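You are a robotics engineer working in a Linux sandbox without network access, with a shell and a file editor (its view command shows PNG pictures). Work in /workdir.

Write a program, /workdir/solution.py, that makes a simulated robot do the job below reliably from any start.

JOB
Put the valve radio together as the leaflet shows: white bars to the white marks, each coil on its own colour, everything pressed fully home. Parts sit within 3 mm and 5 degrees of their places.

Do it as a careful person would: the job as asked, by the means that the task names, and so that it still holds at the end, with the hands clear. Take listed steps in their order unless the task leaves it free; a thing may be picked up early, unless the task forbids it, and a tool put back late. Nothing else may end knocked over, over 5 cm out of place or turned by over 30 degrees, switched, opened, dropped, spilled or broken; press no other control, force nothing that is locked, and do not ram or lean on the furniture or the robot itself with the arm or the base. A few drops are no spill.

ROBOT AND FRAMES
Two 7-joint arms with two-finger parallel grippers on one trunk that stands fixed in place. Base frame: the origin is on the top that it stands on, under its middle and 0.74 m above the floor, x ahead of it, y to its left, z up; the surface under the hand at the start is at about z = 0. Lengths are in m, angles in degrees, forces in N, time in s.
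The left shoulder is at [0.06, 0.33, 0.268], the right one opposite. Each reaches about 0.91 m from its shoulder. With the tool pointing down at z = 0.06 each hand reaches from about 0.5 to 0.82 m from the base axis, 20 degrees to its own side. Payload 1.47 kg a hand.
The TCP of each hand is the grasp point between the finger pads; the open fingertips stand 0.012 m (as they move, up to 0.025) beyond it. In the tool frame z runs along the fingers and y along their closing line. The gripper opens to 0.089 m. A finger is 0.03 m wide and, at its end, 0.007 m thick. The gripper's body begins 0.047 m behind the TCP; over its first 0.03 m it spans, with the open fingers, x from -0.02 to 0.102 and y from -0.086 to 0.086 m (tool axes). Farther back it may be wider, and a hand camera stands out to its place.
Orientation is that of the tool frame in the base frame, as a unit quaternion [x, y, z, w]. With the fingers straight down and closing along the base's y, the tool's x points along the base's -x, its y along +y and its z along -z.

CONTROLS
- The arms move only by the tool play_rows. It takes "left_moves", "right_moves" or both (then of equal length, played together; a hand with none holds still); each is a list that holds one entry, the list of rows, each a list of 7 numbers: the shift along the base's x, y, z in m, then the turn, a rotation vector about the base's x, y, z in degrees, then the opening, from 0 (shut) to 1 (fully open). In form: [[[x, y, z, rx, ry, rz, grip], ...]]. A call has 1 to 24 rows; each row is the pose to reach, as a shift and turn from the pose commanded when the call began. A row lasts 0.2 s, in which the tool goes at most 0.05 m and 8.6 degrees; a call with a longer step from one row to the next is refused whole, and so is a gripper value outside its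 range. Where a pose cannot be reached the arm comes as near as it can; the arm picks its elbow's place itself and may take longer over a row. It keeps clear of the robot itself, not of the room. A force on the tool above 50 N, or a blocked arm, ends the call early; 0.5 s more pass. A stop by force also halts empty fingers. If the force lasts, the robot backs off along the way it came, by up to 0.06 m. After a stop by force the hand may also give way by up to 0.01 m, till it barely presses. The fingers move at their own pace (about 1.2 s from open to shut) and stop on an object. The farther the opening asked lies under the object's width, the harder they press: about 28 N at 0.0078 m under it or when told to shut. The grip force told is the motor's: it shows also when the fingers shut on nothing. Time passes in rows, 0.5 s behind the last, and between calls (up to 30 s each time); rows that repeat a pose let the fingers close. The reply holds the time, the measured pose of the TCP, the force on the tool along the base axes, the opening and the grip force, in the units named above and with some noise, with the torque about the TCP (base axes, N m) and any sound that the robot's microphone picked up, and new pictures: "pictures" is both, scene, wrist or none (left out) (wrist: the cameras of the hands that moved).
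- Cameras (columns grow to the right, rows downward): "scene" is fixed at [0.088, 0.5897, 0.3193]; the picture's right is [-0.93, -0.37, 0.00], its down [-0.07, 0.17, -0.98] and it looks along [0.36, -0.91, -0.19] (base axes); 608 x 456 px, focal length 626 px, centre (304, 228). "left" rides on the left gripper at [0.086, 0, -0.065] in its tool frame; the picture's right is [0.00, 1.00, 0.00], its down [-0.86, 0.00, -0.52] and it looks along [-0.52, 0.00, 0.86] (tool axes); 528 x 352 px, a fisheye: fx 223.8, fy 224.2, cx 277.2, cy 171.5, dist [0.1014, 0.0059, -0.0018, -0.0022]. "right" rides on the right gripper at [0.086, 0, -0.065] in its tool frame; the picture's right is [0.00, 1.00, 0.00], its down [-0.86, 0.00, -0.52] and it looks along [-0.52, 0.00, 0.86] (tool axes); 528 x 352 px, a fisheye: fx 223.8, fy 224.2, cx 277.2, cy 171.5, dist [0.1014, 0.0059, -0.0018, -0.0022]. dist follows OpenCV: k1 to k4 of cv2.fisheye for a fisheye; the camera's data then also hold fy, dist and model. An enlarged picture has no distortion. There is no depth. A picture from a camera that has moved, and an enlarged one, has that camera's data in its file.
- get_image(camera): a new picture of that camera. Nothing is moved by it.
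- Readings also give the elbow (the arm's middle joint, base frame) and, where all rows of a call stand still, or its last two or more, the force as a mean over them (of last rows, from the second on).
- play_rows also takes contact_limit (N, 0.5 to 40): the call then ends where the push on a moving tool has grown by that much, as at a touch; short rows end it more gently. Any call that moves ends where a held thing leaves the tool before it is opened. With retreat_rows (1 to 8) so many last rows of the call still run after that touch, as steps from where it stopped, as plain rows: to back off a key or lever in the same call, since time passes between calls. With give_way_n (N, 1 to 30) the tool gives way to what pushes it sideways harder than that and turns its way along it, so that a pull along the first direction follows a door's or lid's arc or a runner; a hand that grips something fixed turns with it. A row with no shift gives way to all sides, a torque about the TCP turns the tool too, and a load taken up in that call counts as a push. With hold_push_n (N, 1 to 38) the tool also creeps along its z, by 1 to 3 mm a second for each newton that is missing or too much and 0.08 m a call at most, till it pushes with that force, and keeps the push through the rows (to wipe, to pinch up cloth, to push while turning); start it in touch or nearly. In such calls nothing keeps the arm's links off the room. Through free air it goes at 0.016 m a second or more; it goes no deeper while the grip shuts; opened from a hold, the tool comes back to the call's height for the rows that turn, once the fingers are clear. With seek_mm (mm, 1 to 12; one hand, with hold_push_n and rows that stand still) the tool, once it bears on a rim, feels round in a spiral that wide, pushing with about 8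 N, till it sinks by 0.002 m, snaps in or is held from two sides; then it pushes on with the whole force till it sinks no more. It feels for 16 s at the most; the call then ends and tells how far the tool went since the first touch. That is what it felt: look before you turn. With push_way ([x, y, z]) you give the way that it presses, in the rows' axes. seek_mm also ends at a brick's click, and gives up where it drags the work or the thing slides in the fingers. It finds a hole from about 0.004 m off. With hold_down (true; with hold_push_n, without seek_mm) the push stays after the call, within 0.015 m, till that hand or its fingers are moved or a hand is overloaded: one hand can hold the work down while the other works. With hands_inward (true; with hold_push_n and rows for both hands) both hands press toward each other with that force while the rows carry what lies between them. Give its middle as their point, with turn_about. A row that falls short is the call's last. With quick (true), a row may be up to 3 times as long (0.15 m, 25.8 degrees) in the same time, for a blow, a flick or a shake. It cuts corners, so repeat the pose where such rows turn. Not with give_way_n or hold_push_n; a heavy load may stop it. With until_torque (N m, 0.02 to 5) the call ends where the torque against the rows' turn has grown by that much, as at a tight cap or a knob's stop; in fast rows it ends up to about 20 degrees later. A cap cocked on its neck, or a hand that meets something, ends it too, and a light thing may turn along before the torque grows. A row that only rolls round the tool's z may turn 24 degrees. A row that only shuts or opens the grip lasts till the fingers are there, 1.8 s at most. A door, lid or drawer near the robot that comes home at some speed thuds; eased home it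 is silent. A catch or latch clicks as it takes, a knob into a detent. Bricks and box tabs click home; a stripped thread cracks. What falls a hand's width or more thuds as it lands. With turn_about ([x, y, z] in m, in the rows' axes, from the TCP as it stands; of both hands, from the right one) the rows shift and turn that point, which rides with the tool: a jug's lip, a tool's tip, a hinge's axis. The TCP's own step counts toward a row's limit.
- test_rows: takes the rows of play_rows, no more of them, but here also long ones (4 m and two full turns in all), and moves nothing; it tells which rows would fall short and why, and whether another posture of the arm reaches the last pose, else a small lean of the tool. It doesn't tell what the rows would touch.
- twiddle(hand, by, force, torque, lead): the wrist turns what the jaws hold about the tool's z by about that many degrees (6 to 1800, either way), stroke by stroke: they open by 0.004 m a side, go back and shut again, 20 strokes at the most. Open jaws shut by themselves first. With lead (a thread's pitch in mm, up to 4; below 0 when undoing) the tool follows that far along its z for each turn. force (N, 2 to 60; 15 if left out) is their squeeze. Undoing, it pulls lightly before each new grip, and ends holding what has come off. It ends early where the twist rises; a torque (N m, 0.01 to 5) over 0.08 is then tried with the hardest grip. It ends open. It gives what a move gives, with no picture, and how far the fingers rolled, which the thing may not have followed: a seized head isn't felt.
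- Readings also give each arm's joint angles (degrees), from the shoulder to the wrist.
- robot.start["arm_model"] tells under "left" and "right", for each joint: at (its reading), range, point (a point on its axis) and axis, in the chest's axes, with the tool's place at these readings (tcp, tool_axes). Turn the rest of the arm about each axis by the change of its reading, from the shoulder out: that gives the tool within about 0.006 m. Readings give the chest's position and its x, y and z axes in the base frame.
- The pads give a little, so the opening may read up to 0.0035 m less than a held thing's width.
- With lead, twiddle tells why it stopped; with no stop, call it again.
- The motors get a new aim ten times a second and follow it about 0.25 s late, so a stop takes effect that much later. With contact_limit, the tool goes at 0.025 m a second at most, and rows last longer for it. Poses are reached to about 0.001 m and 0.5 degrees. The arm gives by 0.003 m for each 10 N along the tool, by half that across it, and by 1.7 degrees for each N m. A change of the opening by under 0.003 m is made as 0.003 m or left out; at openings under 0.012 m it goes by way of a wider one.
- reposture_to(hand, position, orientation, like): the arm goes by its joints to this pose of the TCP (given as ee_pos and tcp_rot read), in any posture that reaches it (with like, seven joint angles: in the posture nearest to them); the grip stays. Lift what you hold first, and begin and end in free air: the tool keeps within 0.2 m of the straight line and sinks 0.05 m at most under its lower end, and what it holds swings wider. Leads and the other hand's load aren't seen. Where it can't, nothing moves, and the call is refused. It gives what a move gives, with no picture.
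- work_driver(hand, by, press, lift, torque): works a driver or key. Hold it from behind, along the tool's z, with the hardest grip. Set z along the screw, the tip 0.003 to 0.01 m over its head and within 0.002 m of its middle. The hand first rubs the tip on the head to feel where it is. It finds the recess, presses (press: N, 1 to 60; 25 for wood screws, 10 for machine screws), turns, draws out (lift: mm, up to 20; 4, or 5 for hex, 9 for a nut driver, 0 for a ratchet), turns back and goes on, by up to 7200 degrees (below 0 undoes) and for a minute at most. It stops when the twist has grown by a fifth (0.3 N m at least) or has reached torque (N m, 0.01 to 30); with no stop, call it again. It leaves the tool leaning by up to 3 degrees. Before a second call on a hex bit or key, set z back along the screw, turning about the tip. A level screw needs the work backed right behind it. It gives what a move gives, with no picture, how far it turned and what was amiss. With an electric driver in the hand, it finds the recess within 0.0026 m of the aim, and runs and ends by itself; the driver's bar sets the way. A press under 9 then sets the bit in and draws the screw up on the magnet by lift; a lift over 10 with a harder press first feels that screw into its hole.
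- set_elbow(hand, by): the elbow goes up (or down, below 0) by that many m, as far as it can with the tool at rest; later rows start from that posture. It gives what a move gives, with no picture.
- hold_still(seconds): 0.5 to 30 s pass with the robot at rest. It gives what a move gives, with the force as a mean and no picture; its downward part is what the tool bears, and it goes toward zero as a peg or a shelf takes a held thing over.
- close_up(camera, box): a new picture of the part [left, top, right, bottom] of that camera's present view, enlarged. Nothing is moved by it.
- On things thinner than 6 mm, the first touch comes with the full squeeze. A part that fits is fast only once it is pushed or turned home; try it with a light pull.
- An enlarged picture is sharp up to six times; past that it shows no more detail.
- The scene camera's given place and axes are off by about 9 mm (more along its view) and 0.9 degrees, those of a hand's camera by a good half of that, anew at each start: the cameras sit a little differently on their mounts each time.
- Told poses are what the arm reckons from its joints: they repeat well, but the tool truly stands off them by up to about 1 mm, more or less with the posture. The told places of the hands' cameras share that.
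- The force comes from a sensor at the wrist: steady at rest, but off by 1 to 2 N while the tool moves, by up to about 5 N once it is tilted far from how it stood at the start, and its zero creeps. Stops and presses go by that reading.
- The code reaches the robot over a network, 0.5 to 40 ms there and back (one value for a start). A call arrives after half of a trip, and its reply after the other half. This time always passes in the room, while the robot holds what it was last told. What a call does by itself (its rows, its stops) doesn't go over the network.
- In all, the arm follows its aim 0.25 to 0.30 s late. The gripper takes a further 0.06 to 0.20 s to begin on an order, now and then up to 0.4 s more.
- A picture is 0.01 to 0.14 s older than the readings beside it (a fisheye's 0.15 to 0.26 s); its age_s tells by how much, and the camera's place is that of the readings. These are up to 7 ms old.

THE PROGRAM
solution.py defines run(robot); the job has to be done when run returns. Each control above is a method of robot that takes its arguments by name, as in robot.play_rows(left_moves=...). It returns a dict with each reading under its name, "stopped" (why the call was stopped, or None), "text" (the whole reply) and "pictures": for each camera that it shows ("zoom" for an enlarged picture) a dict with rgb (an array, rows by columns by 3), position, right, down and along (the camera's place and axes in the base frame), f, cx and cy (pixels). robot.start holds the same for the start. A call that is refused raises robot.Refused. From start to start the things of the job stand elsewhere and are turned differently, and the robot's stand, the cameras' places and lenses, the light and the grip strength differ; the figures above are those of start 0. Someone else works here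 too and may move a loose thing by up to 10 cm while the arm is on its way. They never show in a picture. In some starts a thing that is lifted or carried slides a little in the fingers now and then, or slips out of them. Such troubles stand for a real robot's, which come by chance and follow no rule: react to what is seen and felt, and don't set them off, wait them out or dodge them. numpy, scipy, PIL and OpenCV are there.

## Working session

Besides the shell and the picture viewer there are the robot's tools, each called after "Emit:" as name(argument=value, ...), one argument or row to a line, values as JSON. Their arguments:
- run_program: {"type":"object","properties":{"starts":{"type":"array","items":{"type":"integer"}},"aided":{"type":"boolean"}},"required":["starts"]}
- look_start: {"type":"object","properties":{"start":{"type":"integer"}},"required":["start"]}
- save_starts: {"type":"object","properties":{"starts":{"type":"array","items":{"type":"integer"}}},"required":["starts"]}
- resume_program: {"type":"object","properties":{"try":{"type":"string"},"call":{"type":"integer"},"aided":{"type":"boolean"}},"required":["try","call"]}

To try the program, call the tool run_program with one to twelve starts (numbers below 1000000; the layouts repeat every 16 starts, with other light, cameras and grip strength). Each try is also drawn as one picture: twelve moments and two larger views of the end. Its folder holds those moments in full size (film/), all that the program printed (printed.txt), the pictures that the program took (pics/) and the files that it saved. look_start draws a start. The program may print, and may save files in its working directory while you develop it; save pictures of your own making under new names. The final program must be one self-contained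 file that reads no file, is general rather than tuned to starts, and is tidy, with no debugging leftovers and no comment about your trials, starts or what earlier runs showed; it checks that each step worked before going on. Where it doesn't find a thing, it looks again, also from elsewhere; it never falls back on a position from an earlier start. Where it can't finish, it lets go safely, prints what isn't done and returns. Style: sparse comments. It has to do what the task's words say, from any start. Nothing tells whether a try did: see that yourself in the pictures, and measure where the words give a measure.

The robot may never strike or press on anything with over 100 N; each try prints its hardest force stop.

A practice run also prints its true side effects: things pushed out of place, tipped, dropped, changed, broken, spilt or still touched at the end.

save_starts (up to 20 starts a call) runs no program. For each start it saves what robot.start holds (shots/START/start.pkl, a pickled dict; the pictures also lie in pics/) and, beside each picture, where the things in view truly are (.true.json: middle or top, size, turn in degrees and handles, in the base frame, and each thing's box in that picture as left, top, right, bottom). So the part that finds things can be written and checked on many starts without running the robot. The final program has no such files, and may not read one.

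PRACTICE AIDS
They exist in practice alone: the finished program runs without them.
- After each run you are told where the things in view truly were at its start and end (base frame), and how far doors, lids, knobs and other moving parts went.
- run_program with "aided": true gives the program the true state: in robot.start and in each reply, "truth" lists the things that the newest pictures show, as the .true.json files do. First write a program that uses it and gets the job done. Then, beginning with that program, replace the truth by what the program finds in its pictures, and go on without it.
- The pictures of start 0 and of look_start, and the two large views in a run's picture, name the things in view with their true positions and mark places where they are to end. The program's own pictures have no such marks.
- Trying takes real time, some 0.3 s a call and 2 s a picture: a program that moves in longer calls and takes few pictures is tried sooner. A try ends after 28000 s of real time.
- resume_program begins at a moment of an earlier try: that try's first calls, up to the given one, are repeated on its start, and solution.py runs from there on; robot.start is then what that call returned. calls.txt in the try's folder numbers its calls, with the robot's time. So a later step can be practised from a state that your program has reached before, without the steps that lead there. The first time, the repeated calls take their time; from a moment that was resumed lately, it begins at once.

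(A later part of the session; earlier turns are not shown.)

```bash
cd /workdir && cat src/e_fit.py src/f_find.py
```

```text
# ---------------------------------------------------------------- fitting shapes to pictures

def in_sight(view, points, screens):
    eye, clear = view.frame[:3, 3], view.shows(view.project(points))
    if len(points):
        reach = 2 + np.linspace(0, 1, 40) ** 1.5 * (norm(eye - points, axis=1)[:, None] - 50)
        rays = points[:, None] + reach[..., None] * unit(eye - points)[:, None]
        middle = rays.mean(0)
        girth = norm(rays - middle, axis=-1).max(0)
        for solid in *screens, *view.screens:
            close = solid.distance(middle) <= girth
            if close.any() and solid.distance(eye) > 0:
                clear &= solid.distance(rays[:, close]).min(1) > 0
    return clear


def outline(view, shape, frame, screens, most=1500):
    """The shape's visible edge points in its own frame, their pixels and their normals there."""
    point, tangent, a, b, sharp = shape.edges.transpose(1, 0, 2)
    ray = put(inv(frame), view.frame[:3, 3]) - point
    a, b = (a * ray).sum(1) > 0, (b * ray).sum(1) > 0
    seen = np.flatnonzero((a != b) | (a & (sharp[:, 0] > 0)))
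    seen = RANDOM.permutation(seen)[:most]
    seen = np.concatenate([
        group[in_sight(view, put(frame, point[group]), screens + shape.solids(frame, grow))]
        for group, grow in ((seen[point[seen, 2] >= 0], -4), (seen[point[seen, 2] < 0], 0))])
    pixels = view.project(put(frame, point[seen]))
    along = unit(view.project(put(frame, point[seen] + 0.1 * tangent[seen])) - pixels)
    return point[seen], pixels, along[:, ::-1] * (1, -1)


def edge_peaks(view, pixels, normals, offsets):
    """Strength and exact offset of the edges met on a walk along each normal."""
    if not len(pixels):
        return np.zeros((2, 0, len(offsets)))
    walk = pixels[:, None] + offsets[:, None] * normals[:, None]
    gx, gy = (lookup(slope, walk) for slope in view.slopes)
    nx, ny = normals.T[..., None, None]
    across, along = norm(gx * nx + gy * ny, axis=-1), norm(gx * ny - gy * nx, axis=-1)
    before, after = np.roll(across, 1, 1), np.roll(across, -1, 1)
    peak = (across >= before) & (across > after) & (abs(offsets) < offsets[-1])
    strength = np.maximum(across - 1.5 * along, 0) ** 1.5
    fraction = 0.5 * (after - before) / np.maximum(2 * across - before - after, 1e-9)
    return peak * strength / (strength + view.grain ** 1.5), offsets + peak * fraction


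def fit(views, shape, frame, spans, screens=(), pivot=None):
    """Moves the shape onto the edges in the views; gives its frame and the share of edges found.

    The spans say how far it may shift along and turn about the axes of the pivot frame."""
    pivot = frame if pivot is None else pivot
    basis = np.diag(spans)[np.flatnonzero(spans)]
    state, quality = np.zeros(len(basis)), 0

    def placed(values):
        return pivot @ pose(*np.split(values @ basis, 2)) @ inv(pivot) @ frame

    for stage in range(6):
        here, motions, found = placed(state), [], []
        outlines = [outline(view, shape, here, list(screens), 300 if stage < 4 else 1500) for view in views]
        for view, (points, pixels, normals) in zip(views, outlines):
            motions.append(np.transpose([
                ((view.project(put(placed(state + step), points)) - pixels) * normals).sum(1) / 0.01
                for step in 0.01 * np.eye(len(basis))]))
        motion = np.concatenate(motions)
        if len(motion) < 20:
            return frame, 0
        shares = np.concatenate([np.full(len(m), (len(m) + 20) ** -0.5) for m in motions])
        shares /= shares.mean()
        reach = max(np.percentile(norm(motion, axis=1), 90) * 0.4 ** stage, 4)
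        offsets = np.arange(-int(1.3 * reach) - 3, int(1.3 * reach) + 4)
        strength, offset = np.concatenate(
            [edge_peaks(view, *seen[1:], offsets) for view, seen in zip(views, outlines)], 1)
        strength *= shares[:, None]
        if stage < 4:
            blur = max(reach * 0.04 * len(basis), 1.5)
            bump = -(np.arange(-int(blur), int(blur) + 1) / blur) ** 2
            table = grey_dilation(strength, structure=bump[None], mode='constant')
            spread = inv(np.eye(len(basis)) * 3 + 5 * motion.T @ motion / len(motion) / reach ** 2)
            steps = RANDOM.multivariate_normal(0 * state, spread * (3 if stage == 0 else 1), 4000)
            steps[0] = 0
            score = sum(row.take((steps @ way + (0.5 - offsets[0])).astype(int), mode='clip')
                        for row, way in zip(table, motion)) / len(motion)
            step = steps[np.argmax(score - 0.02 * ((state + steps) ** 2).sum(1))]
        else:
            step = 0 * state
            for blur in 1.5, 1, 1, 0.7, 0.7, 0.7:
                weight = strength * np.exp(-0.5 * ((offset - (motion @ step)[:, None]) / blur) ** 2)
                pull = 1 + 0.1 * weight.sum()
                step = np.linalg.solve(motion.T * weight.sum(1) @ motion + pull * np.eye(len(basis)),
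                                       motion.T @ (weight * offset).sum(1) - pull * state)
            quality = (strength * (abs(offset - (motion @ step)[:, None]) < 1.5)).max(1).mean()
        state = state + step
    return placed(state), quality


def best_fit(views, shape, frames, spans, screens, pivot):
    """The best fit from the frames, the likeliest first, and from beginnings scattered round them."""
    results = []
    for frame, scatter in product(frames, (0, 0.5)):
        start = pivot @ pose(*np.split(scatter * RANDOM.normal(0, spans), 2)) @ inv(pivot) @ frame
        start = fit(views, shape, start, spans, screens, pivot)[0]
        results.append(fit(views, shape, start, spans, screens, pivot))
    return max(results, key=lambda result: result[1] - 0.004 * norm((result[0] - frames[0])[:3, 3]))


def fit_key(views, shape, frame, screens):
    """Turns a keyed part about its axis until its bar and pins match the views."""
    key, spans = Shape(*shape.blocks).barred(), (0, 0, 0, 0, 0, 6)
    results = [fit(views, key, frame @ pose(turn=turn * Z), spans, screens) for turn in range(-18, 19, 6)]
    turned, quality = fit(views, key, max(results, key=lambda result: result[1])[0], spans, screens)
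    dbg(' key', between(frame, turned)[1][2].round(1), f'q{quality:.2f}')
    return turned if quality > 0.2 else frame


# ---------------------------------------------------------------- the chassis

def find_chassis(view):
    pitch = 3
    spots = grid(pose(), 85, 135, pitch)
    template = np.full(spots.shape, BLUE, np.float32)
    plates = [(*seat, 13, CREAM) for seat in CRYSTAL.seats + PLUG.seats]
    for x, y, _, radius, colour in DISCS + plates:
        template[norm(spots - (x, y, 0), axis=-1) < radius] = colour
    best = 0, None
    for yaw in range(-180, 180, 4):
        points = grid(pose((320, -200, 43), yaw * Z), 400, 400, pitch)
        match = cv2.matchTemplate(view.sample(points), template, cv2.TM_CCOEFF_NORMED)
        _, score, _, (column, row) = cv2.minMaxLoc(match)
        if score > best[0]:
            centre = points[row + spots.shape[0] // 2, column + spots.shape[1] // 2]
            best = score, pose(centre * (1, 1, 0), yaw * Z)
    dbg('chassis match', best[0])
    return fit([view], CHASSIS, best[1], (6, 6, 0, 0, 0, 4))[0] if best[0] > 0.55 else None


def hole_centre(view, centre):
    """The point about which the picture is round, or None."""
    for _ in range(6):
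        points = grid(pose(centre), 5.4, 5.4, 0.2)
        gx, gy = np.gradient(cv2.GaussianBlur(view.sample(points), (0, 0), 1), axis=(0, 1))
        offset = (points - centre)[..., None, :2]
        weight = np.sqrt(((4.5 - norm(offset, axis=-1)) / 0.6).clip(0, 1))
        rows = np.stack([gy * weight, -gx * weight], -1)
        misses, rows = (rows * offset).sum(-1).ravel(), rows.reshape(-1, 2)
        centre = centre + np.r_[np.linalg.lstsq(rows, misses, rcond=None)[0], 0]
    return centre if (misses ** 2).sum() < 0.35 * (rows ** 2).sum() - 1 else None


def find_holes(view, chassis, screens=()):
    holes = put(chassis, HOLES)
    centres = {i: hole_centre(view, holes[i]) for i in np.flatnonzero(in_sight(view, holes, screens))}
    good = [i for i, centre in centres.items() if centre is not None and norm(centre - holes[i]) < 3]
    return HOLES[good], np.array([centres[i] for i in good]).reshape(-1, 3)


def calibrate(views, chassis):
    """Solves for the camera's mount and the chassis from the socket holes in several views."""
    seen = []
    for view in views:
        holes, centres = find_holes(view, fit([view], CHASSIS, chassis, (20, 20, 10, 0, 0, 3))[0])
        seen.append((holes, view.project(centres)))

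    def misses(values):
        mount, shift, *sways = (pose(*pair) for pair in values.reshape(-1, 2, 3))
        return np.concatenate(
            [(view.project(put(chassis @ shift, holes), view.told @ sway @ mount) - pixels).ravel() / 0.1
             for view, sway, (holes, pixels) in zip(views, sways, seen)]
            + [values[8:11] / (1, 0.1, 0.1), (values[12:].reshape(-1, 2, 3) / [[0.2], [0.025]]).ravel()])

    result = least_squares(misses, np.zeros(12 + 6 * len(views)), x_scale='jac')
    result = least_squares(misses, result.x, loss='soft_l1', x_scale='jac', max_nfev=40)
    mount, shift, *sways = result.x.reshape(-1, 2, 3)
    dbg('calib', [len(s[0]) for s in seen], mount.ravel(), (chassis @ pose(*shift))[:3, 3], shift[1], np.median(abs(result.fun)), abs(np.array(sways)).max((0, 2)))
    if sum(len(holes) > 7 for holes, _ in seen) < 4 or abs(np.array(sways)).max() > 2:
        raise Trouble('the views of the chassis do not agree')
    return pose(*mount), chassis @ pose(*shift)


def colour_gain(views, chassis):
    top = grid(chassis @ pose(40 * Z), 80, 130, 4)
    return BLUE / np.median(np.concatenate([v.sample(top)[v.shows(v.project(top))] for v in views]), 0)


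# ---------------------------------------------------------------- finding things

def likeness(rgb, paint, turn):
    """How well colours match the paint; faces that do not look up are darker and less true."""
    up = (paint[:, 1] @ turn[2, :3]).clip(0)
    tone = np.log(paint[:, 2] * (0.55 + 0.45 * up[:, None]) + 12)
    off = np.log(np.maximum(rgb, 0) + 12) - tone
    spread = 0.12 - 0.07 * up + 0.25 * tone.std(-1)
    return np.exp(-0.5 * (off.mean(-1) / 0.5) ** 2 - 0.5 * (off.std(-1) / spread) ** 2)


def resemblance(views, shape, turn, places):
    """How much the views look like the shape standing at each place, from 0 to 1."""
    paint = shape.paint[RANDOM.permutation(len(shape.paint))[:70]]
    a, b = (shape.edges[:, 2:4] @ turn[2] > 0.01).T
    edges = shape.edges[RANDOM.permutation(np.flatnonzero((a != b) | (shape.edges[:, 4, 0] > 0)))[:70]]
    scores = []
    for view in views:
        eyes = (view.frame[:3, 3] - places) @ turn

        def facing(points, normals):
            return (eyes @ normals.T - (points * normals).sum(1)).clip(0)

        def mean(values, pixels, weights):
            return (values * view.shows(pixels) * weights).sum(1) / (weights.sum(1) + 1e-6)

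        pixels = view.project(places[:, None] + paint[:, 0] @ turn.T)
        colour = mean(likeness(lookup(view.rgb, pixels), paint, turn), pixels, facing(paint[:, 0], paint[:, 1]))
        pixels = view.project(places[:, None] + edges[:, 0] @ turn.T)
        seen = facing(edges[:, 0], edges[:, 2]) + facing(edges[:, 0], edges[:, 3]) > 0
        ahead = view.project(places[:, None] + (edges[:, 0] + edges[:, 1]) @ turn.T)
        ways = (lookup(view.ways, pixels) @ (-1, 1j) * (unit(ahead - pixels) @ (1, 1j)) ** 2).real
        scores.append(colour * mean(ways, pixels, seen))
    return np.sort(scores, axis=0)[-2:].mean(0)


def paint_match(views, shape, frame, screens):
    total = weights = 1e-6
    for view in views:
        points = put(frame, shape.paint[:, 0])
        weight = (unit(view.frame[:3, 3] - points) * (shape.paint[:, 1] @ frame[:3, :3].T)).sum(1).clip(0)
        weight *= in_sight(view, points, screens)
        total += weight @ likeness(view.sample(points[None])[0], shape.paint, frame)
        weights += weight.sum() + 0.1
    return total / weights


def wholeness(views, shape, frame, screens):
    """The share of edges found on the less well matched sides of the shape."""
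    found, count = np.zeros(8), np.full(8, 3.)
    for view in views:
        points, pixels, normals = outline(view, shape, frame, screens)
        spaced = np.unique(pixels // 2, axis=0, return_index=True)[1]
        strength, offset = edge_peaks(view, pixels[spaced], normals[spaced], np.arange(-3, 4))
        sides = (heading((put(frame, points[spaced]) - shape.middle(frame)).T) // 45).astype(int) % 8
        found += np.bincount(sides, (strength * (abs(offset) < 1.5)).max(1), 8)
        count += np.bincount(sides, minlength=8)
    return np.sort(found / count)[:6].mean()


def candidates(views, shape, turns, places, count):
    """The frames among the turns and places that look most like the shape."""
    scores = np.array([resemblance(views, shape, turn[:3, :3], places + turn[:3, 3]) for turn in turns])
    for _ in range(count):
        i, j = np.unravel_index(scores.argmax(), scores.shape)
        scores[:, norm(places - places[j], axis=1) < 20] = 0
        yield pose(places[j]), turns[i]


def search(views, shape, turns, places, screens=(), count=6):
    """The likeliest frames of an upright thing, each with its score."""
    results = []
    for place, turn in candidates(views, shape, turns, places, count):
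        frame, quality = fit(views, shape, place @ turn, (5, 5, 0, 0, 0, 10 * (len(turns) > 1)), screens, place)
        results.append((quality * np.sqrt(paint_match(views, shape, frame, screens)), frame))
    return sorted(results, key=lambda result: -result[0])


def fit_fallen(views, shape, frames, screens):
    """The best score and frame for a part that lies or leans about as one of the frames says."""
    results = []
    for frame in frames:
        for size in 1, 0.6:
            pivot = pose(shape.middle(frame), heading(frame[:, 2]) * Z)
            spans = size * np.array([6, 4, 5, 4 * (not shape.radius), 8, 10])
            frame = fit(views, shape, frame, spans, screens, pivot)[0]
        sunk = max(0, -2 - distance(screens, put(frame, shape.edges[:, 0])).min())
        score = wholeness(views, shape, frame, screens) * np.sqrt(paint_match(views, shape, frame, screens))
        results.append((score / (1 + sunk / 5), frame))
    return max(results, key=lambda result: result[0])


def search_fallen(views, shape, places, screens):
    """The likeliest frames of a part that may lie any way up, each with its score."""
    turns = [pose(turn=yaw * Z) @ frame for frame in shape.lying() for yaw in range(0, 360, 15)]
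    turns += [pose(turn=yaw * Z) @ frame for frame in shape.on_end()
              for yaw in range(0, 180, 180 if shape.radius else 30)]
    results = [fit_fallen(views, shape, [place @ turn, place @ pose(turn=180 * Z) @ turn], screens)
               for place, turn in candidates(views, shape, turns, places, 20)]
    return sorted(results, key=lambda result: -result[0])


def settle(views, shape, frame, screens):
    """Decides from close views which way up a fallen part lies."""
    middle, level = shape.middle(frame), min(frame[:3, 2], frame[:3, 0], key=lambda axis: round(abs(axis[2])))
    turns = [pose(turn=(heading(level) + yaw) * Z) @ rest
             for rest in shape.lying() + shape.on_end() for yaw in (0, 90, 180, 270)]
    frames = [frame] + [moved(turn, middle - shape.middle(turn)) for turn in turns]
    return fit_fallen(views, shape, 3 * [fit_fallen(views, shape, frames, screens)[1]], screens)


def bar_turn(view, frame, screens):
    """How far round from its expected side the white bar shows, or None."""
    angles = np.arange(-180, 180, 0.5)
    out = about(Z, angles) @ -X
    points = put(frame, 15.1 * out + np.linspace(4, 11, 5)[:, None, None] * Z)
    white = np.log(view.sample(points).min(-1).mean(0).clip(0) + 20)
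    facing = (unit(view.frame[:3, 3] - points[2]) * (out @ frame[:3, :3].T)).sum(1)
    seen = (facing > 0.1) & in_sight(view, points[2], screens)

    def mean(low, high):
        return np.mean([np.roll(white, -i) for i in range(2 * low, 2 * high + 1)], axis=0)

    score = seen * (mean(-9, 9) - (mean(-17, -10) + mean(10, 17)) / 2)
    contrast = mean(-6, 6) - np.maximum(mean(-18, -13), mean(13, 18))
    return angles[score.argmax()] if score.max() > 0.2 and contrast[score.argmax()] > 0.25 else None


def find_wall(views, chassis):
    """The y at which the yellowish bench top ends on the right."""
    points = grid(pose(chassis[:3, 3] - 480 * Y), 150, 300, 2)
    warmth = []
    for view in views:
        rgb = np.log(view.sample(points).clip(0) + 12)
        warmth.append(np.ma.masked_array(rgb[..., 1] - rgb[..., 2], ~view.shows(view.project(points))))
    warmth = np.ma.median(np.ma.concatenate(warmth), axis=0).filled(0)
    drops = [warmth[i:i + 5].mean() - warmth[max(i - 30, 0):i].max() for i in range(1, len(warmth))]
    return points[0, np.argmax(drops) + 1, 1]
```

```bash
cd /workdir && sed -n 1,290p src/g_job.py
```

```text
# ---------------------------------------------------------------- planning a grasp

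PICK_MARGIN, PLACE_MARGIN = 12, 7


@dataclass(eq=False)
class Part:
    kind: Kind
    frame: np.ndarray
    seated: bool = False


@dataclass
class Stop:
    """A tool pose among things, and the pose and posture from which the hand comes down to it."""
    tool: np.ndarray
    above: np.ndarray
    posture: np.ndarray
    cost: float


@dataclass
class Plan:
    cost: float
    grasp: np.ndarray = None  # the tool in the part's frame
    width: float = None
    pick: Stop = None
    place: Stop = None


def plan_stop(tool, foot, solids, gap, reserve=4):
    skin, stops = hand_points(gap), []
    for low, cost in ranked_postures(moved(tool, -reserve * Z), solids)[:18:3]:
        if stops and cost > stops[-1].cost - 3:
            break
        room = hand_room(low, [], skin)[0]
        for shortfall in (0, 30, 60, 90, 120) if room > 2 else ():
            above = moved(tool, (190 - foot - shortfall) * Z)
            way = follow(low, above)
            elbow_room = arm_room(way, solids, []).min()
            if slack(way).min() > 2 and elbow_room > 14 and hand_room(way[-1], solids, skin)[0] > 2:
                strain = shortfall / 6 + max(0, 12 - room) ** 2 / 4 + (36 - elbow_room) ** 2 / 50
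                stops.append(Stop(tool, above, way[-1], cost + strain))
                break
    return min(stops, key=lambda stop: stop.cost, default=None)


def tightness(solids, points):
    room = distance(solids, points + 4 * Z, 7).min()
    return np.inf if room < 1 else 0.6 * (7 - room) ** 2


def plan_grasp(kind, frame, seat, solids, shunned):
    """The best way to take a part so that it can also be set down."""
    flat = kind.period == 180
    yaws = range(-180, 180, 90 if flat else 10)
    widths = {yaw: 2 * (kind.shape.radius + kind.shape.half[yaw % 180 == 0]) for yaw in yaws}
    ends, margins = (frame, seat), (PICK_MARGIN, PLACE_MARGIN)

    @cache
    def grasp(yaw, tilt, aside):
        tool = pose(turn=yaw * Z) @ pointing((aside, 0, kind.hold), 0, tilt) @ pose(-kind.depth * Z)
        return moved(tool, max(0, 3 - put(tool, hand_points(widths[yaw]))[:, 2].min()) * Z)

    @cache
    def cramp(end, *how):
        return tightness(solids, put(ends[end] @ grasp(*how), hand_points(widths[how[0]] + margins[end])))

    @cache
    def stop(end, *how):
        return plan_stop(ends[end] @ grasp(*how), ends[end][2, 3], solids, widths[how[0]] + margins[end])

    @cache
    def effort(how):
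        yaw, tilt, aside = how
        blind = kind.period == 360 and abs(yaw) > 40  # the camera would not see the bar
        tried = sum(30 / (1 + norm(between(other, grasp(*how))[1]) / 8) for other in shunned)
        return 0.4 * abs(tilt) + abs(aside) + 8 * blind + tried

    best = Plan(np.inf)
    for how in sorted(product(yaws, range(-40, 41, 5), {-7 * flat, 0, 7 * flat}), key=effort):
        for spin in range(0, 360, kind.period or 10):
            final, cost = ((how[0] + spin + 180) % 360 - 180, *how[1:]), effort(how)
            if cost >= best.cost - 2:
                return best
            cost += cramp(0, *how) + cramp(1, *final)
            if (cost < best.cost and (pick := stop(0, *how))
                    and cost + pick.cost < best.cost and (place := stop(1, *final))):
                cost += pick.cost + place.cost + abs(pick.posture[6] - place.posture[6]) / 100
                if cost < best.cost:
                    best = Plan(cost, grasp(*how), widths[how[0]], pick, place)
                    best.info = f'plan {how} {final[0]} cost {best.cost:.0f} tight {cramp(0, *how):.0f} {cramp(1, *final):.0f} stops {pick.cost:.0f} {place.cost:.0f} {pick.posture.round()[4]} {follow(pick.posture, pick.tool)[-1].round()[3:5]} {place.posture.round()[4]} {follow(place.posture, place.tool)[-1].round()[3:5]} {(pick.above - pick.tool)[2, 3]:.0f} {(place.above - place.tool)[2, 3]:.0f} lift {(pick.above - pick.tool)[2, 3]:.0f}'  # dbg
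    return best


def plan_presses(top, solids, joints):
    """Stops for pressing on a point with the shut fingertips, the best first."""
    options = []
    for slant in 0, 5, 10, 15, 20:
        if sum(cost < slant + 4 for cost, _ in options) > 4:
            break
        for yaw, roll in product(range(-180, 180, 15), {-slant, slant}):
            tool = pointing(top + 0.1 * slant * Z, yaw) @ pose(turn=roll * X) @ pose(-fingertip(0) * Z)
            cost = slant + tightness(solids, put(tool, hand_points(0)))
            if cost < np.inf and (stop := plan_stop(tool, top[2], solids, 0, 25)):
                options.append((cost + stop.cost + abs(stop.posture - joints).max() / 20, stop))
    return [stop for _, stop in sorted(options, key=lambda option: option[0])]


def viewpoint(target, away, yaw, tilt):
    tool = pointing((0, 0, 0), yaw, tilt)
    return moved(tool, target - put(tool @ LENS, away * about(X, 14) @ Z))


# ---------------------------------------------------------------- the bench as seen

class Camera:
    def __init__(self, arm):
        self.arm = arm
        self.fisheye = View(arm.robot.start['pictures'][arm.side], pose())
        self.lens = inv(arm.tool) @ self.fisheye.told
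        self.mount, self.gain = pose(), 1

    def view(self, points=None):
        """An enlarged view round the points, or the whole view."""
        arm = self.arm
        arm.rest()
        if points is None:
            picture = arm.robot.get_image(camera=arm.side)['pictures'][arm.side]
        else:
            pixels = self.fisheye.project(points, arm.tool @ self.lens @ self.mount)
            size = np.array(self.fisheye.rgb.shape[1::-1])
            half = np.clip(np.ptp(pixels, axis=0).max() / 2 + 4, 45, 145)
            middle = ((pixels.min(0) + pixels.max(0)) / 2).clip(half, size - half)
            box = np.r_[middle - half, middle + half].astype(int).tolist()
            picture = arm.robot.close_up(camera=arm.side, box=box)['pictures']['zoom']
        keep('view', mount=self.mount, gain=self.gain, tool=arm.tool, width=arm.width, side=arm.side)
        return View(picture, self.mount, self.gain, fingers(arm.tool, arm.width))


class Bench:
    def __init__(self, arm):
        self.arm, self.camera = arm, Camera(arm)
        self.chassis = self.rack = None
        self.parts = []
        self.stray = 0  # how far the camera's stations are varied
        self.furniture = [  # a cautious guess until the bench has been seen
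            Solid(pose(), (-900, -900, -99), (900, 900, 150)),
            Solid(pose(), (550, -900, 0), (900, 900, 270)),
            Solid(pose(), (-900, -2000, 0), (900, min(arm.tool[1, 3] - 85, -520), 2000))]

    def solids(self, but=None):
        solids = list(self.furniture)
        if self.chassis is not None and but is not CHASSIS:
            solids += CHASSIS.solids(self.chassis)
        if self.rack is not None and but is not RACK:
            solids += RACK.solids(self.rack)
        return solids + [s for p in self.parts if p is not but for s in p.kind.shape.solids(p.frame)]

    def tour(self, stations, half=None):
        """Views from each station (target, distance, yaw, tilt) that can be reached."""
        views = []
        self.arm.grip(OPEN)
        for target, away, yaw, tilt in stations:
            solids, options = self.solids(), []
            x, y, twist = self.stray * RANDOM.uniform(-1, 1, 3)
            for turn, back in product((0, -20, 20, -45, 45), (0, 40, 80)):
                tool = viewpoint(target + (x, y + back, 0), away, yaw + turn + twist, tilt)
                posture, cost = best_posture(tool, solids)
                if posture is not None and hand_room(posture, solids, hand_points(OPEN, 16))[0] > 25:
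                    options.append((cost + abs(turn) / 4 + back / 5, tool, posture))
            if options:
                _, tool, posture = min(options, key=lambda option: option[0])
                self.arm.travel(tool, solids, posture)
                views.append(self.camera.view(half and target + corners((-half, -half, 0), (half, half, 0))))
        return views

    def learn(self):
        """Finds the chassis, calibrates the camera on it and maps the furniture."""
        for x, y, yaw in (310, -290, 25), (300, -170, 60), (330, -330, -90):
            wide = self.tour([(np.array([x, y, 0]), 450, yaw, 17)])
            chassis = find_chassis(wide[0]) if wide else None
            if chassis is not None:
                break
        else:
            raise Trouble('the chassis is not in sight')
        self.chassis, self.camera.gain = chassis, self.camera.gain * colour_gain(wide, chassis)
        self.map_furniture(wide)
        top = put(chassis, 45 * Z)
        views = self.tour([(top, 230, 60, 30), (top, 210, 175, 20), (top, 230, -90, -10),
                           (top, 200, -60, 20), (top, 220, 0, -5)], 120)
        self.camera.gain = self.camera.gain * colour_gain(views, chassis)
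        self.camera.mount, self.chassis = calibrate(views, chassis)
        self.map_furniture(wide + self.tour([(put(self.chassis, (120, -130, 0)), 330, 180, 17)]))
        self.furniture.pop()

    def map_furniture(self, views):
        views = [View(view.picture, self.camera.mount, self.camera.gain, view.screens) for view in views]
        origin = pose(self.chassis[:3, 3])
        wall = find_wall(views, self.chassis) - origin[1, 3]
        slopes = [pose(turn=yaw * Z) @ pose(turn=-62 * Y) for yaw in range(-12, 13, 2)]
        spots = grid(origin @ pose((200, -110, 0)), 80, 170, 5).reshape(-1, 3)
        score, leaflet = search(views, LEAFLET, slopes, spots, count=3)[0]
        dbg('wall', wall, 'leaflet', score, leaflet[:3, 3])
        half = 214 if score > 0.2 else 900
        self.furniture = [
            Solid(origin, (-900, -900, -99), (900, 900, 0)),
            Solid(origin, (-900, -2000, 0), (900, wall + 3, 2000)),
            Solid(origin, (400, -900, 0), (900, 900, 2000)),
            Solid(leaflet, (-5, -half, -250), (303, half, 4)),
            Solid(origin, (-100, 190, 0), (400, 900, 110)),  # the neighbouring kit
            Solid(origin, (-400, -900, 0), (400, -150, 135))]  # parts not yet seen

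    def survey(self):
        """Finds every part that is not home yet."""
        stations = [(put(pose(self.chassis[:3, 3]), (x, y, 0)), 350, yaw, tilt) for x, y, yaw, tilt in (
            (120, -130, 180, 17), (100, -300, -100, 17), (-60, -300, -90, 10))]
        views = self.tour(stations, 300)
        self.identify(views)

    def identify(self, views):
        self.parts = [part for part in self.parts if part.seated]
        spots = grid(pose(self.chassis[:3, 3] - 180 * Y), 280, 320, 4).reshape(-1, 3)

        def free(margin, but=None):
            return spots[distance(self.solids(but), spots + 15 * Z) > margin]

        def wanted(kind):
            return len(kind.seats) - sum(part.kind is kind for part in self.parts)

        others = self.solids(RACK)
        racks = [] if self.rack is None else search(views, RACK, [self.rack], np.zeros((1, 3)), others, 1)
        if wanted(PLUG):
            turns = [pose(20 * Z, yaw * Z) for yaw in range(0, 180, 30)]
            plug = search(views, PLUG.shape, turns, free(8, RACK), others, 3)[0][1]
            turns = [pose(turn=yaw * Z) @ inv(pose((*PLUG.slots[0], 20))) for yaw in range(0, 360, 2)]
            racks += search(views, RACK, turns, plug[None, :3, 3], others, 1)
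        score, self.rack = max(racks, key=lambda rack: rack[0])
        dbg('rack', score, self.rack[:3, 3], heading(self.rack[:, 0]))
        for kind in sorted(filter(wanted, KINDS), key=lambda kind: not kind.slots):
            found = [fit(views, kind.shape, self.rack @ pose((*slot, 20)), (3, 3, 0, 0, 0, 0),
                         RACK.solids(self.rack))[::-1] for slot in kind.slots]
            if all(score <= 0.3 for score, _ in found):
                yaws = range(0, 180, 30) if kind.period == 180 else [0]
                turns = [pose(kind.stroke * bool(kind.slots) * Z, yaw * Z) for yaw in yaws]
                found = search(views, kind.shape, turns, free(10), self.solids())
            found.sort(key=lambda result: -result[0])
            dbg(' found', kind.name, [(round(float(q), 2), f[:2, 3].round().tolist()) for q, f in found[:3]])
            self.parts += [Part(kind, frame) for score, frame in found if score > 0.3][:wanted(kind)]

    def locate(self, part, earlier=None):
        """Looks at a loose part again; an earlier view of it helps to tell its height."""
        shape, screens, upright = part.kind.shape, self.solids(part), pose(part.frame[:3, 3])
        reach, turn = 3 if earlier else 6, 4 * (part.kind.period == 180)
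        view = self.camera.view(shape.bounds(part.frame, 2 * reach + 5))
        frame, quality = best_fit([view], shape, [part.frame], (reach, reach, 0, 0, 0, turn), screens, upright)
        dbg(' locate', between(part.frame, frame)[0], frame[:3, 3], f'{heading(frame[:, 0]):.1f} q{quality:.2f}', truth_near(frame[:3, 3]))
        if quality < 0.35:
            raise Trouble('it is not where it was')
        if earlier:
            both, agreement = fit([earlier, view], shape, frame, (2, 2, 1.5, 0, 0, turn), screens, upright)
            dbg('  both', between(frame, both)[0], both[:3, 3], f'q{agreement:.2f}')
            if abs(both[2, 3] - frame[2, 3]) < 2.5 and agreement > 0.7 * quality:
                frame = both
            keep('locate', kind=part.kind.name, frame=frame)
        part.frame = frame
        return view

    def find_bar(self, part):
        """Looks at a keyed part from several sides until the place of its white bar is confirmed."""
        turns = [0]
        for side in 35, -35, 80, -80, 130, -130, 180:
            for view in self.tour([(part.frame[:3, 3], 260, heading(part.frame[:, 0]) + side, -15)], 60):
                turn = bar_turn(view, part.frame, self.solids(part))
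                dbg(' bar from', side, turn)
                if turn is None:
                    continue
                if any(abs((turn - other + 180) % 360 - 180) < 8 for other in turns):
                    part.frame = part.frame @ pose(turn=turn * (abs(turn) > 4) * Z)
                    return
                turns.append(turn)


# ---------------------------------------------------------------- the work

class Fitter:
    def __init__(self, robot):
        self.arm = Arm(robot, 'right')
        self.bench = Bench(self.arm)
        self.witness = Camera(Arm(robot, 'left'))
```

```bash
cd /workdir && sed -n 290,570p src/g_job.py; cat src/y_fault.py src/z_dbg.py src/x_collect.py
```

```text
        self.witness = Camera(Arm(robot, 'left'))
        self.hold = None  # the held part in the tool frame
        self.zero = None  # force and torque before the last touch

    def park_left(self):
        left = self.witness.arm
        x, y, z = left.aim[:3, 3]
        left.line(moved(left.aim, (min(0, 420 - x), 0, max(0, 350 - z))))
        mirrored = best_posture(pointing((380, -330, 350), 90), [])[0]
        left.jump(pointing((380, 330, 350), -90), mirrored)

    def post_witness(self):
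        """Holds the left hand's camera beside the chassis and calibrates it there."""
        camera, chassis = self.witness, self.bench.chassis
        tool = pointing((0, 0, 0), -90, -30)
        camera.arm.line(moved(tool, chassis[:3, 3] + (-55, 400, 260) - (tool @ LENS)[:3, 3]))
        self.bench.furniture.append(Solid(camera.arm.tool, (-110, -90, -400), (115, 90, 25)))
        for _ in range(3):
            views = [camera.view(put(chassis, corners((-90, y - 80, 0), (90, y + 80, 50)))) for y in (-60, 60)]
            pivot = moved(views[0].frame, put(chassis, 40 * Z) - views[0].frame[:3, 3])
            seen, quality = best_fit(views, CHASSIS, [chassis], (12, 12, 14, 1, 1, 1.2), [], pivot)
            dbg('witness', quality)
            if quality > 0.3:
                camera.mount = inv(views[0].told) @ chassis @ inv(seen) @ views[0].frame
                camera.gain = camera.gain * colour_gain(views, seen)
            if quality > 0.45:
                return

    def prepare(self, attempt):
        self.park_left()
        self.bench.learn()
        self.bench.survey()
        self.post_witness()

    def choose(self, kind, seat, shunned):
        plans = {part: plan_grasp(kind, part.frame, seat, self.bench.solids(part), shunned)
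                 for part in self.bench.parts if part.kind is kind and not part.seated}
        if not plans:
            raise Trouble('it is not in sight')
        part, plan = min(plans.items(), key=lambda item: item[1].cost)
        if not plan.pick:
            raise Trouble('no grasp has room')
        dbg(kind.name, plan.info)
        return part, plan

    def approach(self, kind, seat, shunned):
        """Brings the open fingers just over a loose part of the kind; gives the part and the plan."""
        arm, bench, checked = self.arm, self.bench, []
        for _ in range(8):
            part, plan = self.choose(kind, seat, shunned)
            arm.grip(plan.width + PICK_MARGIN)
            arm.travel(plan.pick.above, bench.solids(), plan.pick.posture)
            if not arm.reaches(moved(plan.pick.tool, -2 * Z), bench.solids()):
                dbg(' not in reach')
                shunned.append(plan.grasp)
                continue
            view = bench.locate(part)
            if norm(between(plan.pick.tool, part.frame @ plan.grasp)[0]) > 3:
                continue
            if not arm.line(moved(part.frame @ plan.grasp, (kind.shape.height - kind.hold + 30) * Z), 20):
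                shunned.append(plan.grasp)
                raise Trouble('the hand was stopped above it')
            view = bench.locate(part, view)
            bar_hidden = plan.grasp[0, 0] > -0.6
            if kind.period < 360 or part in checked or (bar_hidden and not shunned):
                return part, plan
            turn = bar_turn(view, part.frame, bench.solids(part))
            if turn is not None and abs(turn) < 8:
                return part, plan
            arm.rise()
            bench.find_bar(part)
            checked.append(part)
        raise Trouble('the hand cannot get at it')

    def take(self, part, plan):
        arm = self.arm
        arm.go(part.frame @ plan.grasp, contact_limit=8)
        arm.grip(0)
        if not arm.holds() or abs(arm.width - plan.width) > 3.5:
            arm.grip(max(arm.width, plan.width) + PICK_MARGIN)
            raise Trouble('the grasp missed')
        dbg(' gripped', arm.width, *between(part.frame @ plan.grasp, arm.tool))
        self.hold = inv(arm.tool) @ part.frame

    def carry(self, part, stop):
        arm = self.arm
        arm.rise()
        if arm.width < 6:
            raise Trouble('it slipped out of the fingers')
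        load = put(self.hold, part.kind.shape.edges[::25, 0])
        arm.travel(stop.above, self.bench.solids(part), stop.posture, load)

    def measure(self, part, seat):
        """Finds how the part sits in the fingers, from both hands' cameras."""
        arm, bench, kind = self.arm, self.bench, part.kind
        if not arm.holds():
            raise Trouble('it slipped out of the fingers')
        part.frame = arm.tool @ self.hold
        points = np.r_[kind.shape.bounds(part.frame, 8), put(seat, corners((-30, -30, 0), (30, 30, 0)))]
        views = [camera.view(points) for camera in (bench.camera, self.witness)]
        for view in views:
            view.screens = fingers(arm.tool, arm.width)
            seen, quality = fit([view], CHASSIS, bench.chassis, (3, 3, 0, 0, 0, 0), bench.solids(CHASSIS))
            if quality > 0.35:
                view.frame = bench.chassis @ inv(seen) @ view.frame
            dbg(' chassis', between(bench.chassis, seen)[0][:2], f'q{quality:.2f}')
        frame, quality = best_fit(
            views, kind.shape, [moved(part.frame, -sag * Z) for sag in (0, 5, 10, 16)],
            (3, 1.5, 5, 3, 6, 4 * bool(kind.period)), bench.solids(part), arm.tool @ pose(kind.depth * Z))
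        if kind.period == 360:
            frame = fit_key(views, kind.shape, frame, bench.solids(part))
        keep('hand', kind=kind.name, frame=frame, hold=self.hold, tool=arm.tool, width=arm.width, eyes=[v.frame for v in views], parts=[(p.kind.name, p.frame) for p in bench.parts if p is not part], chassis=bench.chassis)
        dbg(' in hand', *between(self.hold, inv(arm.tool) @ frame), f'q{quality:.2f} at', frame[:3, 3], f'{heading(frame[:, 0]):.1f}', truth_near(put(frame, 20 * Z)))
        if quality > 0.3:
            self.hold = inv(arm.tool) @ frame

    def touch_down(self, goal, height):
        """Settles exactly over the goal and comes down until something is felt."""
        arm = self.arm
        over = moved(goal, height * Z)
        for _ in range(3):
            shift, turn = between(arm.tool, over)
            if norm(shift[:2]) < 0.35 and abs(shift[2]) < 2 and norm(turn) < 0.7:
                break
            arm.go(moved(arm.aim, shift, turn), 10)
        arm.rest()
        self.zero = arm.force, arm.torque
        arm.shift(-height * Z, 3, contact_limit=4)

    def push(self, goal, floor, limit, axis=None):
        """Presses down, yielding sideways and about the axis; gives the height left above the goal.

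        It ends at the floor or at the force limit, which is eased once the part has snapped in."""
        arm, stalls, hardest = self.arm, 0, 17
        for _ in range(30):
            force, torque = arm.force - self.zero[0], arm.torque - self.zero[1]
            off = goal[:3, 3] - arm.tool[:3, 3]
            twist = 0 if axis is None else (torque - np.cross(axis - arm.tool[:3, 3], force))[2]
            dbg('   push', -off, force, round(twist))
            if arm.snapped():
                limit, stalls = min(limit, hardest + 8), 2
            hardest = max(hardest, force[2])
            stalls += force[2] > limit - 1.5
            if stalls > 2 or -off[2] < floor or norm(force) > 46:
                break
            shift = 0.2 * force + 0.3 * off
            shift[2] = -min(2, 0.25 * (limit - force[2]) + 0.1)
            if not arm.line(moved(arm.aim, shift, np.clip(twist / 250, -1, 1) * (abs(twist) > 35) * Z)):
                break
        return arm.tool[2, 3] - goal[2, 3]

    def insert(self, part, seat):
        """Sets the held part far enough into the seat to stand by itself."""
        arm, kind = self.arm, part.kind
        hover = moved(seat, (130 - seat[2, 3]) * Z)
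        pushing = kind.stroke - 6.5, 14, seat[:3, 3] if kind.period else None
        for attempt in range(5):
            for look in range(4):
                shift, turn = between(arm.aim, hover @ inv(self.hold))
                arm.go(hover @ inv(self.hold), 20)
                if look and norm(shift) < 4 and norm(turn) < 4:
                    break
                self.measure(part, seat)
            goal, arm.sounds = seat @ inv(self.hold), ''
            if not arm.reaches(moved(goal, pushing[0] * Z), self.bench.solids()):
                dbg(' not in reach at the seat')
                if not (stop := plan_stop(goal, seat[2, 3], self.bench.solids(part), arm.width)):
                    break
                self.carry(part, stop)
                continue
            self.touch_down(goal, 70 if kind is CAN else kind.stroke + 6)
            left = self.push(goal, *pushing)
            if left > kind.stroke - 3.5 and attempt % 2:
                arm.ease()
                arm.line(arm.aim, hold_push_n=10, seek_mm=3, push_way=[0, 0, -1])
                arm.aim = arm.tool
                dbg(' SEEK', (arm.tool - goal)[:3, 3])
                left = self.push(moved(goal, (arm.tool - goal)[:3, 3] * (1, 1, 0)), *pushing)
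            arm.ease()
            if not arm.holds():
                raise Trouble('it slipped out of the fingers')
            if left < kind.stroke - 3.5 or arm.snapped():
                return
            dbg(' MISSED', left)
        raise Trouble('it does not go in')

    def put_back(self, part, stop, source):
        arm = self.arm
        try:
            self.carry(part, stop)
            self.insert(part, source)
        except Trouble:
            if arm.holds():
                arm.shift(-(arm.tool @ self.hold)[2, 3] * Z, contact_limit=3)

    def place(self, kind, seat, shunned):
        """Takes a loose part and stands it in the seat."""
        arm = self.arm
        part, plan = self.approach(kind, seat, shunned)
        source, seat = part.frame, plan.place.tool @ inv(plan.grasp)
        shunned.append(plan.grasp)
        self.take(part, plan)
        try:
            self.carry(part, plan.place)
            self.insert(part, seat)
        except Trouble as trouble:
            dbg('trouble in hand:', trouble)
            if arm.holds():
                self.put_back(part, plan.pick, source)
            raise
        finally:
            arm.grip(plan.width + PLACE_MARGIN)
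        part.frame, part.seated = seat, True
        return part

    def press(self, part):
        """Presses a seated part home with the shut fingertips."""
        arm, bench = self.arm, self.bench
        top = put(part.frame, part.kind.shape.height * Z)
        arm.rise()
        for stop in plan_presses(top, bench.solids(part), arm.joints)[:9:3]:
            arm.grip(0)
            arm.travel(stop.above, bench.solids(), stop.posture)
            if not arm.reaches(moved(stop.tool, -14 * Z), bench.solids()):
                dbg(' press not in reach')
                continue
            self.touch_down(stop.tool, 14)
            left = self.push(stop.tool, -4, 44)
            arm.rise()
            dbg(' DONE' if abs(left) < 2.5 else ' ODD', round(left, 1), arm.sounds)
            if left < -3.5:
                part.seated = False
                raise Trouble('it did not stay in its seat')
            if left < (2.5 if arm.snapped() else 0.3):
                return
        raise Trouble('it does not go fully home')

    def complete(self, attempt, kind, seat, shunned):
        """Brings a part home; after a mishap it looks over the bench again first."""
        if attempt:
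            self.arm.rise()
            self.bench.survey()
        seated = [p for p in self.bench.parts if p.seated and norm((p.frame - seat)[:3, 3]) < 1]
        self.press(seated[0] if seated else self.place(kind, seat, shunned))

    def persist(self, step, *details):
        """Repeats a step until it works, looking from other places; gives the mishap if it never does."""
        for attempt in range(6):
            self.bench.stray = 25 * (attempt > 1)
            try:
                return step(attempt, *details)
            except (Trouble, self.arm.robot.Refused) as trouble:
                mishap = str(trouble)
                dbg('TROUBLE', mishap)
        return mishap

    def work(self):
        if mishap := self.persist(self.prepare):
            print(f'Not done: the whole radio: {mishap}')
            return
        failed = []
        for kind in KINDS:
            for spot in kind.seats:
                if spot[:2] in failed:
                    mishap = 'its coil is not home'
                else:
                    mishap = self.persist(self.complete, kind, self.bench.chassis @ pose(spot), [])
                if mishap:
                    failed.append(spot[:2])
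                    print(f'Not done: {kind.name} at {spot[:2]} on the chassis: {mishap}')
        if mishap := self.persist(lambda attempt: self.arm.rise()):
            print(f'Not done: taking the hand clear: {mishap}')


def run(robot):
    Fitter(robot).work()


# ================================================================ dev fault injection
_FAULT = dict(p=0.5, collect=True)
_carry = Fitter.carry
def _faulty_carry(self, part, stop):
    arm = self.arm
    if not hasattr(self, 'rng'):
        self.rng = np.random.default_rng(int(arm.robot.start['pictures']['right']['rgb'].sum())); self.tried = set()
    key = (part.kind.name, sum(p.seated for p in self.bench.parts), getattr(self, 'given_up', 0))
    first = key not in self.tried
    self.tried.add(key)
    if not first or self.rng.random() > _FAULT.get(part.kind.name, _FAULT['p']):
        return _carry(self, part, stop)
    arm.rise()
    way = (stop.above - arm.aim)[:3, 3] * (1, 1, 0) * max(0, self.rng.uniform(-0.4, 0.9))
    turn = self.rng.normal(0, 7, 3) * (1, 1, 0)
    arm.line(moved(arm.aim, way * 0.7, turn))
    arm.gap = min(OPEN, arm.width + 8)
    arm.line(moved(arm.aim, way * 0.3), 15)
    arm.robot.hold_still(seconds=4)
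    dbg('DROPPED', part.kind.name, arm.tool[:3, 3]); keep('drop', kind=part.kind.name, at=arm.tool)
    self.dropped = part.kind
    raise Trouble('it slipped out of the fingers')
Fitter.carry = _faulty_carry
if _FAULT['collect']:
    def _persist(self, step, *details):
        try:
            self.dropped = None
            return step(0, *details)
        except (Trouble, self.arm.robot.Refused) as t:
            dbg('TROUBLE', t)
        b = self.bench; self.given_up = getattr(self, 'given_up', 0) + 1
        try:
            self.arm.rise(); b.survey()
            T = {}
            for k in [k for k in _KEEP if k['tag'] == 'pic'][-3:]:
                for t in (k['truth']['things'] if isinstance(k['truth'], dict) else k['truth']): T[t['name'], tuple(np.round(t['centre'], 2))] = t
            keep('survey', chassis=b.chassis, rack=b.rack, parts=[(p.kind.name, p.frame, p.seated) for p in b.parts], T=list(T.values()))
            old = getattr(self, 'old', set()); self.old = set(T)
            for key, t in T.items():
                if key not in old and t['tilt'] > 10 and 'leaflet' not in t['name'] and -0.7 < t['centre'][1] < b.chassis[1, 3] / 1000 + 0.17:
                    c = np.multiply(t['centre'], 1000); y = heading(c - SHOULDER) + 180
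                    n = len(b.tour([(c, 250, y + 70, 5), (c, 250, y - 70, 5)], 70))
                    keep('fallen', t=t, n=n); dbg('FALLEN', t['name'], c, t['yaw'], t['tilt'])
        except (Trouble, self.arm.robot.Refused) as t:
            dbg('TROUBLE2', t)
    Fitter.persist = _persist


# ================================================================ dev harness
import pickle as _pk, time as _tm, traceback as _tb
np.set_printoptions(precision=2, suppress=True, linewidth=200)
_LOG = None
_KEEP = []
_STATE = {'n': 0}
def dbg(*a):
    if _LOG is None: print(*a)
    else: print(*a, file=_LOG, flush=True)
def keep(tag, **k):
    _KEEP.append(dict(tag=tag, call=_STATE['n'], **k))
class _Proxy:
    def __init__(s, r): s._r = r; s.start = r.start; s.Refused = r.Refused; s.calls = open('detail.txt', 'w')
    def __getattr__(s, name):
        f = getattr(s._r, name)
        def g(**k):
            _STATE['n'] += 1
            o = f(**k)
            kk = {a: (np.round(b[0][-1], 4).tolist(), len(b[0])) if a.endswith('moves') else (np.round(b, 3).tolist() if isinstance(b, list) else b) for a, b in k.items()}
            extra = [l for l in o['text'].split('\n') if not l.startswith(('left_', 'right_', 'chest', 'time', 'head', 'truth')) and 'joints allow' not in l]
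            print(_STATE['n'], name, kk, '->', *[f"{a[6:]}={o[a]}" for a in ('right_ee_pos', 'right_tcp_rot', 'right_contact_force', 'right_ft_torque', 'right_width', 'right_joint angles') if a in o], o.get('time'), str(extra)[:400], file=s.calls, flush=True)
            if o.get('heard'): dbg('  HEARD', _STATE['n'], o['heard'])
            if o.get('pictures'):
                for c, p in o['pictures'].items(): _KEEP.append(dict(tag='pic', call=_STATE['n'], pic=p, truth=o.get('truth')))
                _STATE['truth'] = o.get('truth')
            return o
        return g
def truth_near(p):
    T = _STATE.get('truth')
    if not T: return ''
    T = T['things'] if isinstance(T, dict) else T
    if not T: return ''
    t = min(T, key=lambda t: norm(np.multiply(t['centre'], 1000) - p))
    return f"TRUTH {t['name']} {np.multiply(t['centre'], 1000)} yaw {t['yaw']} tilt {t['tilt']}"
_run = run
def run(robot):
    global _LOG
    _LOG = open('log.txt', 'w'); t = _tm.time()
    try: _run(_Proxy(robot))
    except BaseException:
        dbg(_tb.format_exc()); raise
    finally:
        dbg('calls', _STATE['n'], 'real', round(_tm.time() - t), 'cpu', round(_tm.process_time()), 'MB', __import__('resource').getrusage(0).ru_maxrss // 1024); _pk.dump(_KEEP, open('S.pkl', 'wb'))
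def park(robot):
    start = robot.start
    at = pose(np.multiply(start['left_ee_pos'], 1000), Rotation.from_quat(start['left_tcp_rot']).as_rotvec(degrees=True))
    for goal in (pointing((min(at[0, 3], 420), at[1, 3], max(at[2, 3], 350)), 0), pointing((340, 370, 360), 55)):
        o = robot.play_rows(left_moves=Arm.rows(at, goal, OPEN)); at = goal
        dbg(o['left_ee_pos'], o['left_joint angles'], o['stopped'])
def viewpoint(target, away, yaw, tilt):
    tool = pointing((0, 0, 0), yaw, tilt)
    return moved(tool, target - put(tool @ LENS, away * about(X, 14) @ Z))
def run(robot):
    import json
    lay = {(3865,-636):0}
    A = Arm(robot); park(robot)
    def things(o):
        T = o['truth']; return T['things'] if isinstance(T, dict) else T
    def zoom(box, tag):
        o = robot.close_up(camera='right', box=box); keep(tag); return o
    guess = [Solid(pose(), (-500, -900, -100), (900, 900, 150)), Solid(pose(), (520, -900, 0), (900, 900, 280)), Solid(pose(), (-500, -1500, 0), (900, min(A.tool[1, 3] - 85, -520), 1500))]
    A.travel(viewpoint(np.array([310, -290, 0]), 450, 25, 17), guess); A.rest()
    o = robot.get_image(camera='right'); keep('over')
    C = np.array([t for t in things(o) if 'chassis' in t['name']][0]['centre']) * (1000, 1000, 0)
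    zoom([60, 0, 300, 240], 'overL'); zoom([250, 0, 490, 240], 'overR')
    solids = [Solid(pose(), (-500, -900, -100), (900, 900, 60)), Solid(pose(C), (-400, -900, 0), (300, -150, 130)), Solid(pose(C), (230, -900, 0), (900, 900, 270)), Solid(pose(C), (-900, -1500, 0), (900, -480, 1500))]
    for away, yaw, tilt in ((230, 70, 30), (210, 175, 25), (230, -90, -10), (170, -60, 20), (220, 0, -5)):
        try:
            A.travel(viewpoint(C + 45 * Z, away, yaw, tilt), solids); A.rest(); zoom([140, 0, 414, 260], 'chassis')
        except Trouble as e: dbg('T', e)
    for target, away, yaw, tilt in (((-10, -280, 0), 330, -90, 10), ((100, -250, 0), 330, -100, 17), ((120, -130, 0), 330, 180, 17), ((-80, -300, 0), 300, 170, 10)):
        try:
            A.travel(viewpoint(C + target, away, yaw, tilt), solids); A.rest(); robot.get_image(camera='right'); keep('wide'); zoom([130, 0, 424, 280], 'parts')
        except Trouble as e: dbg('T', e)
```

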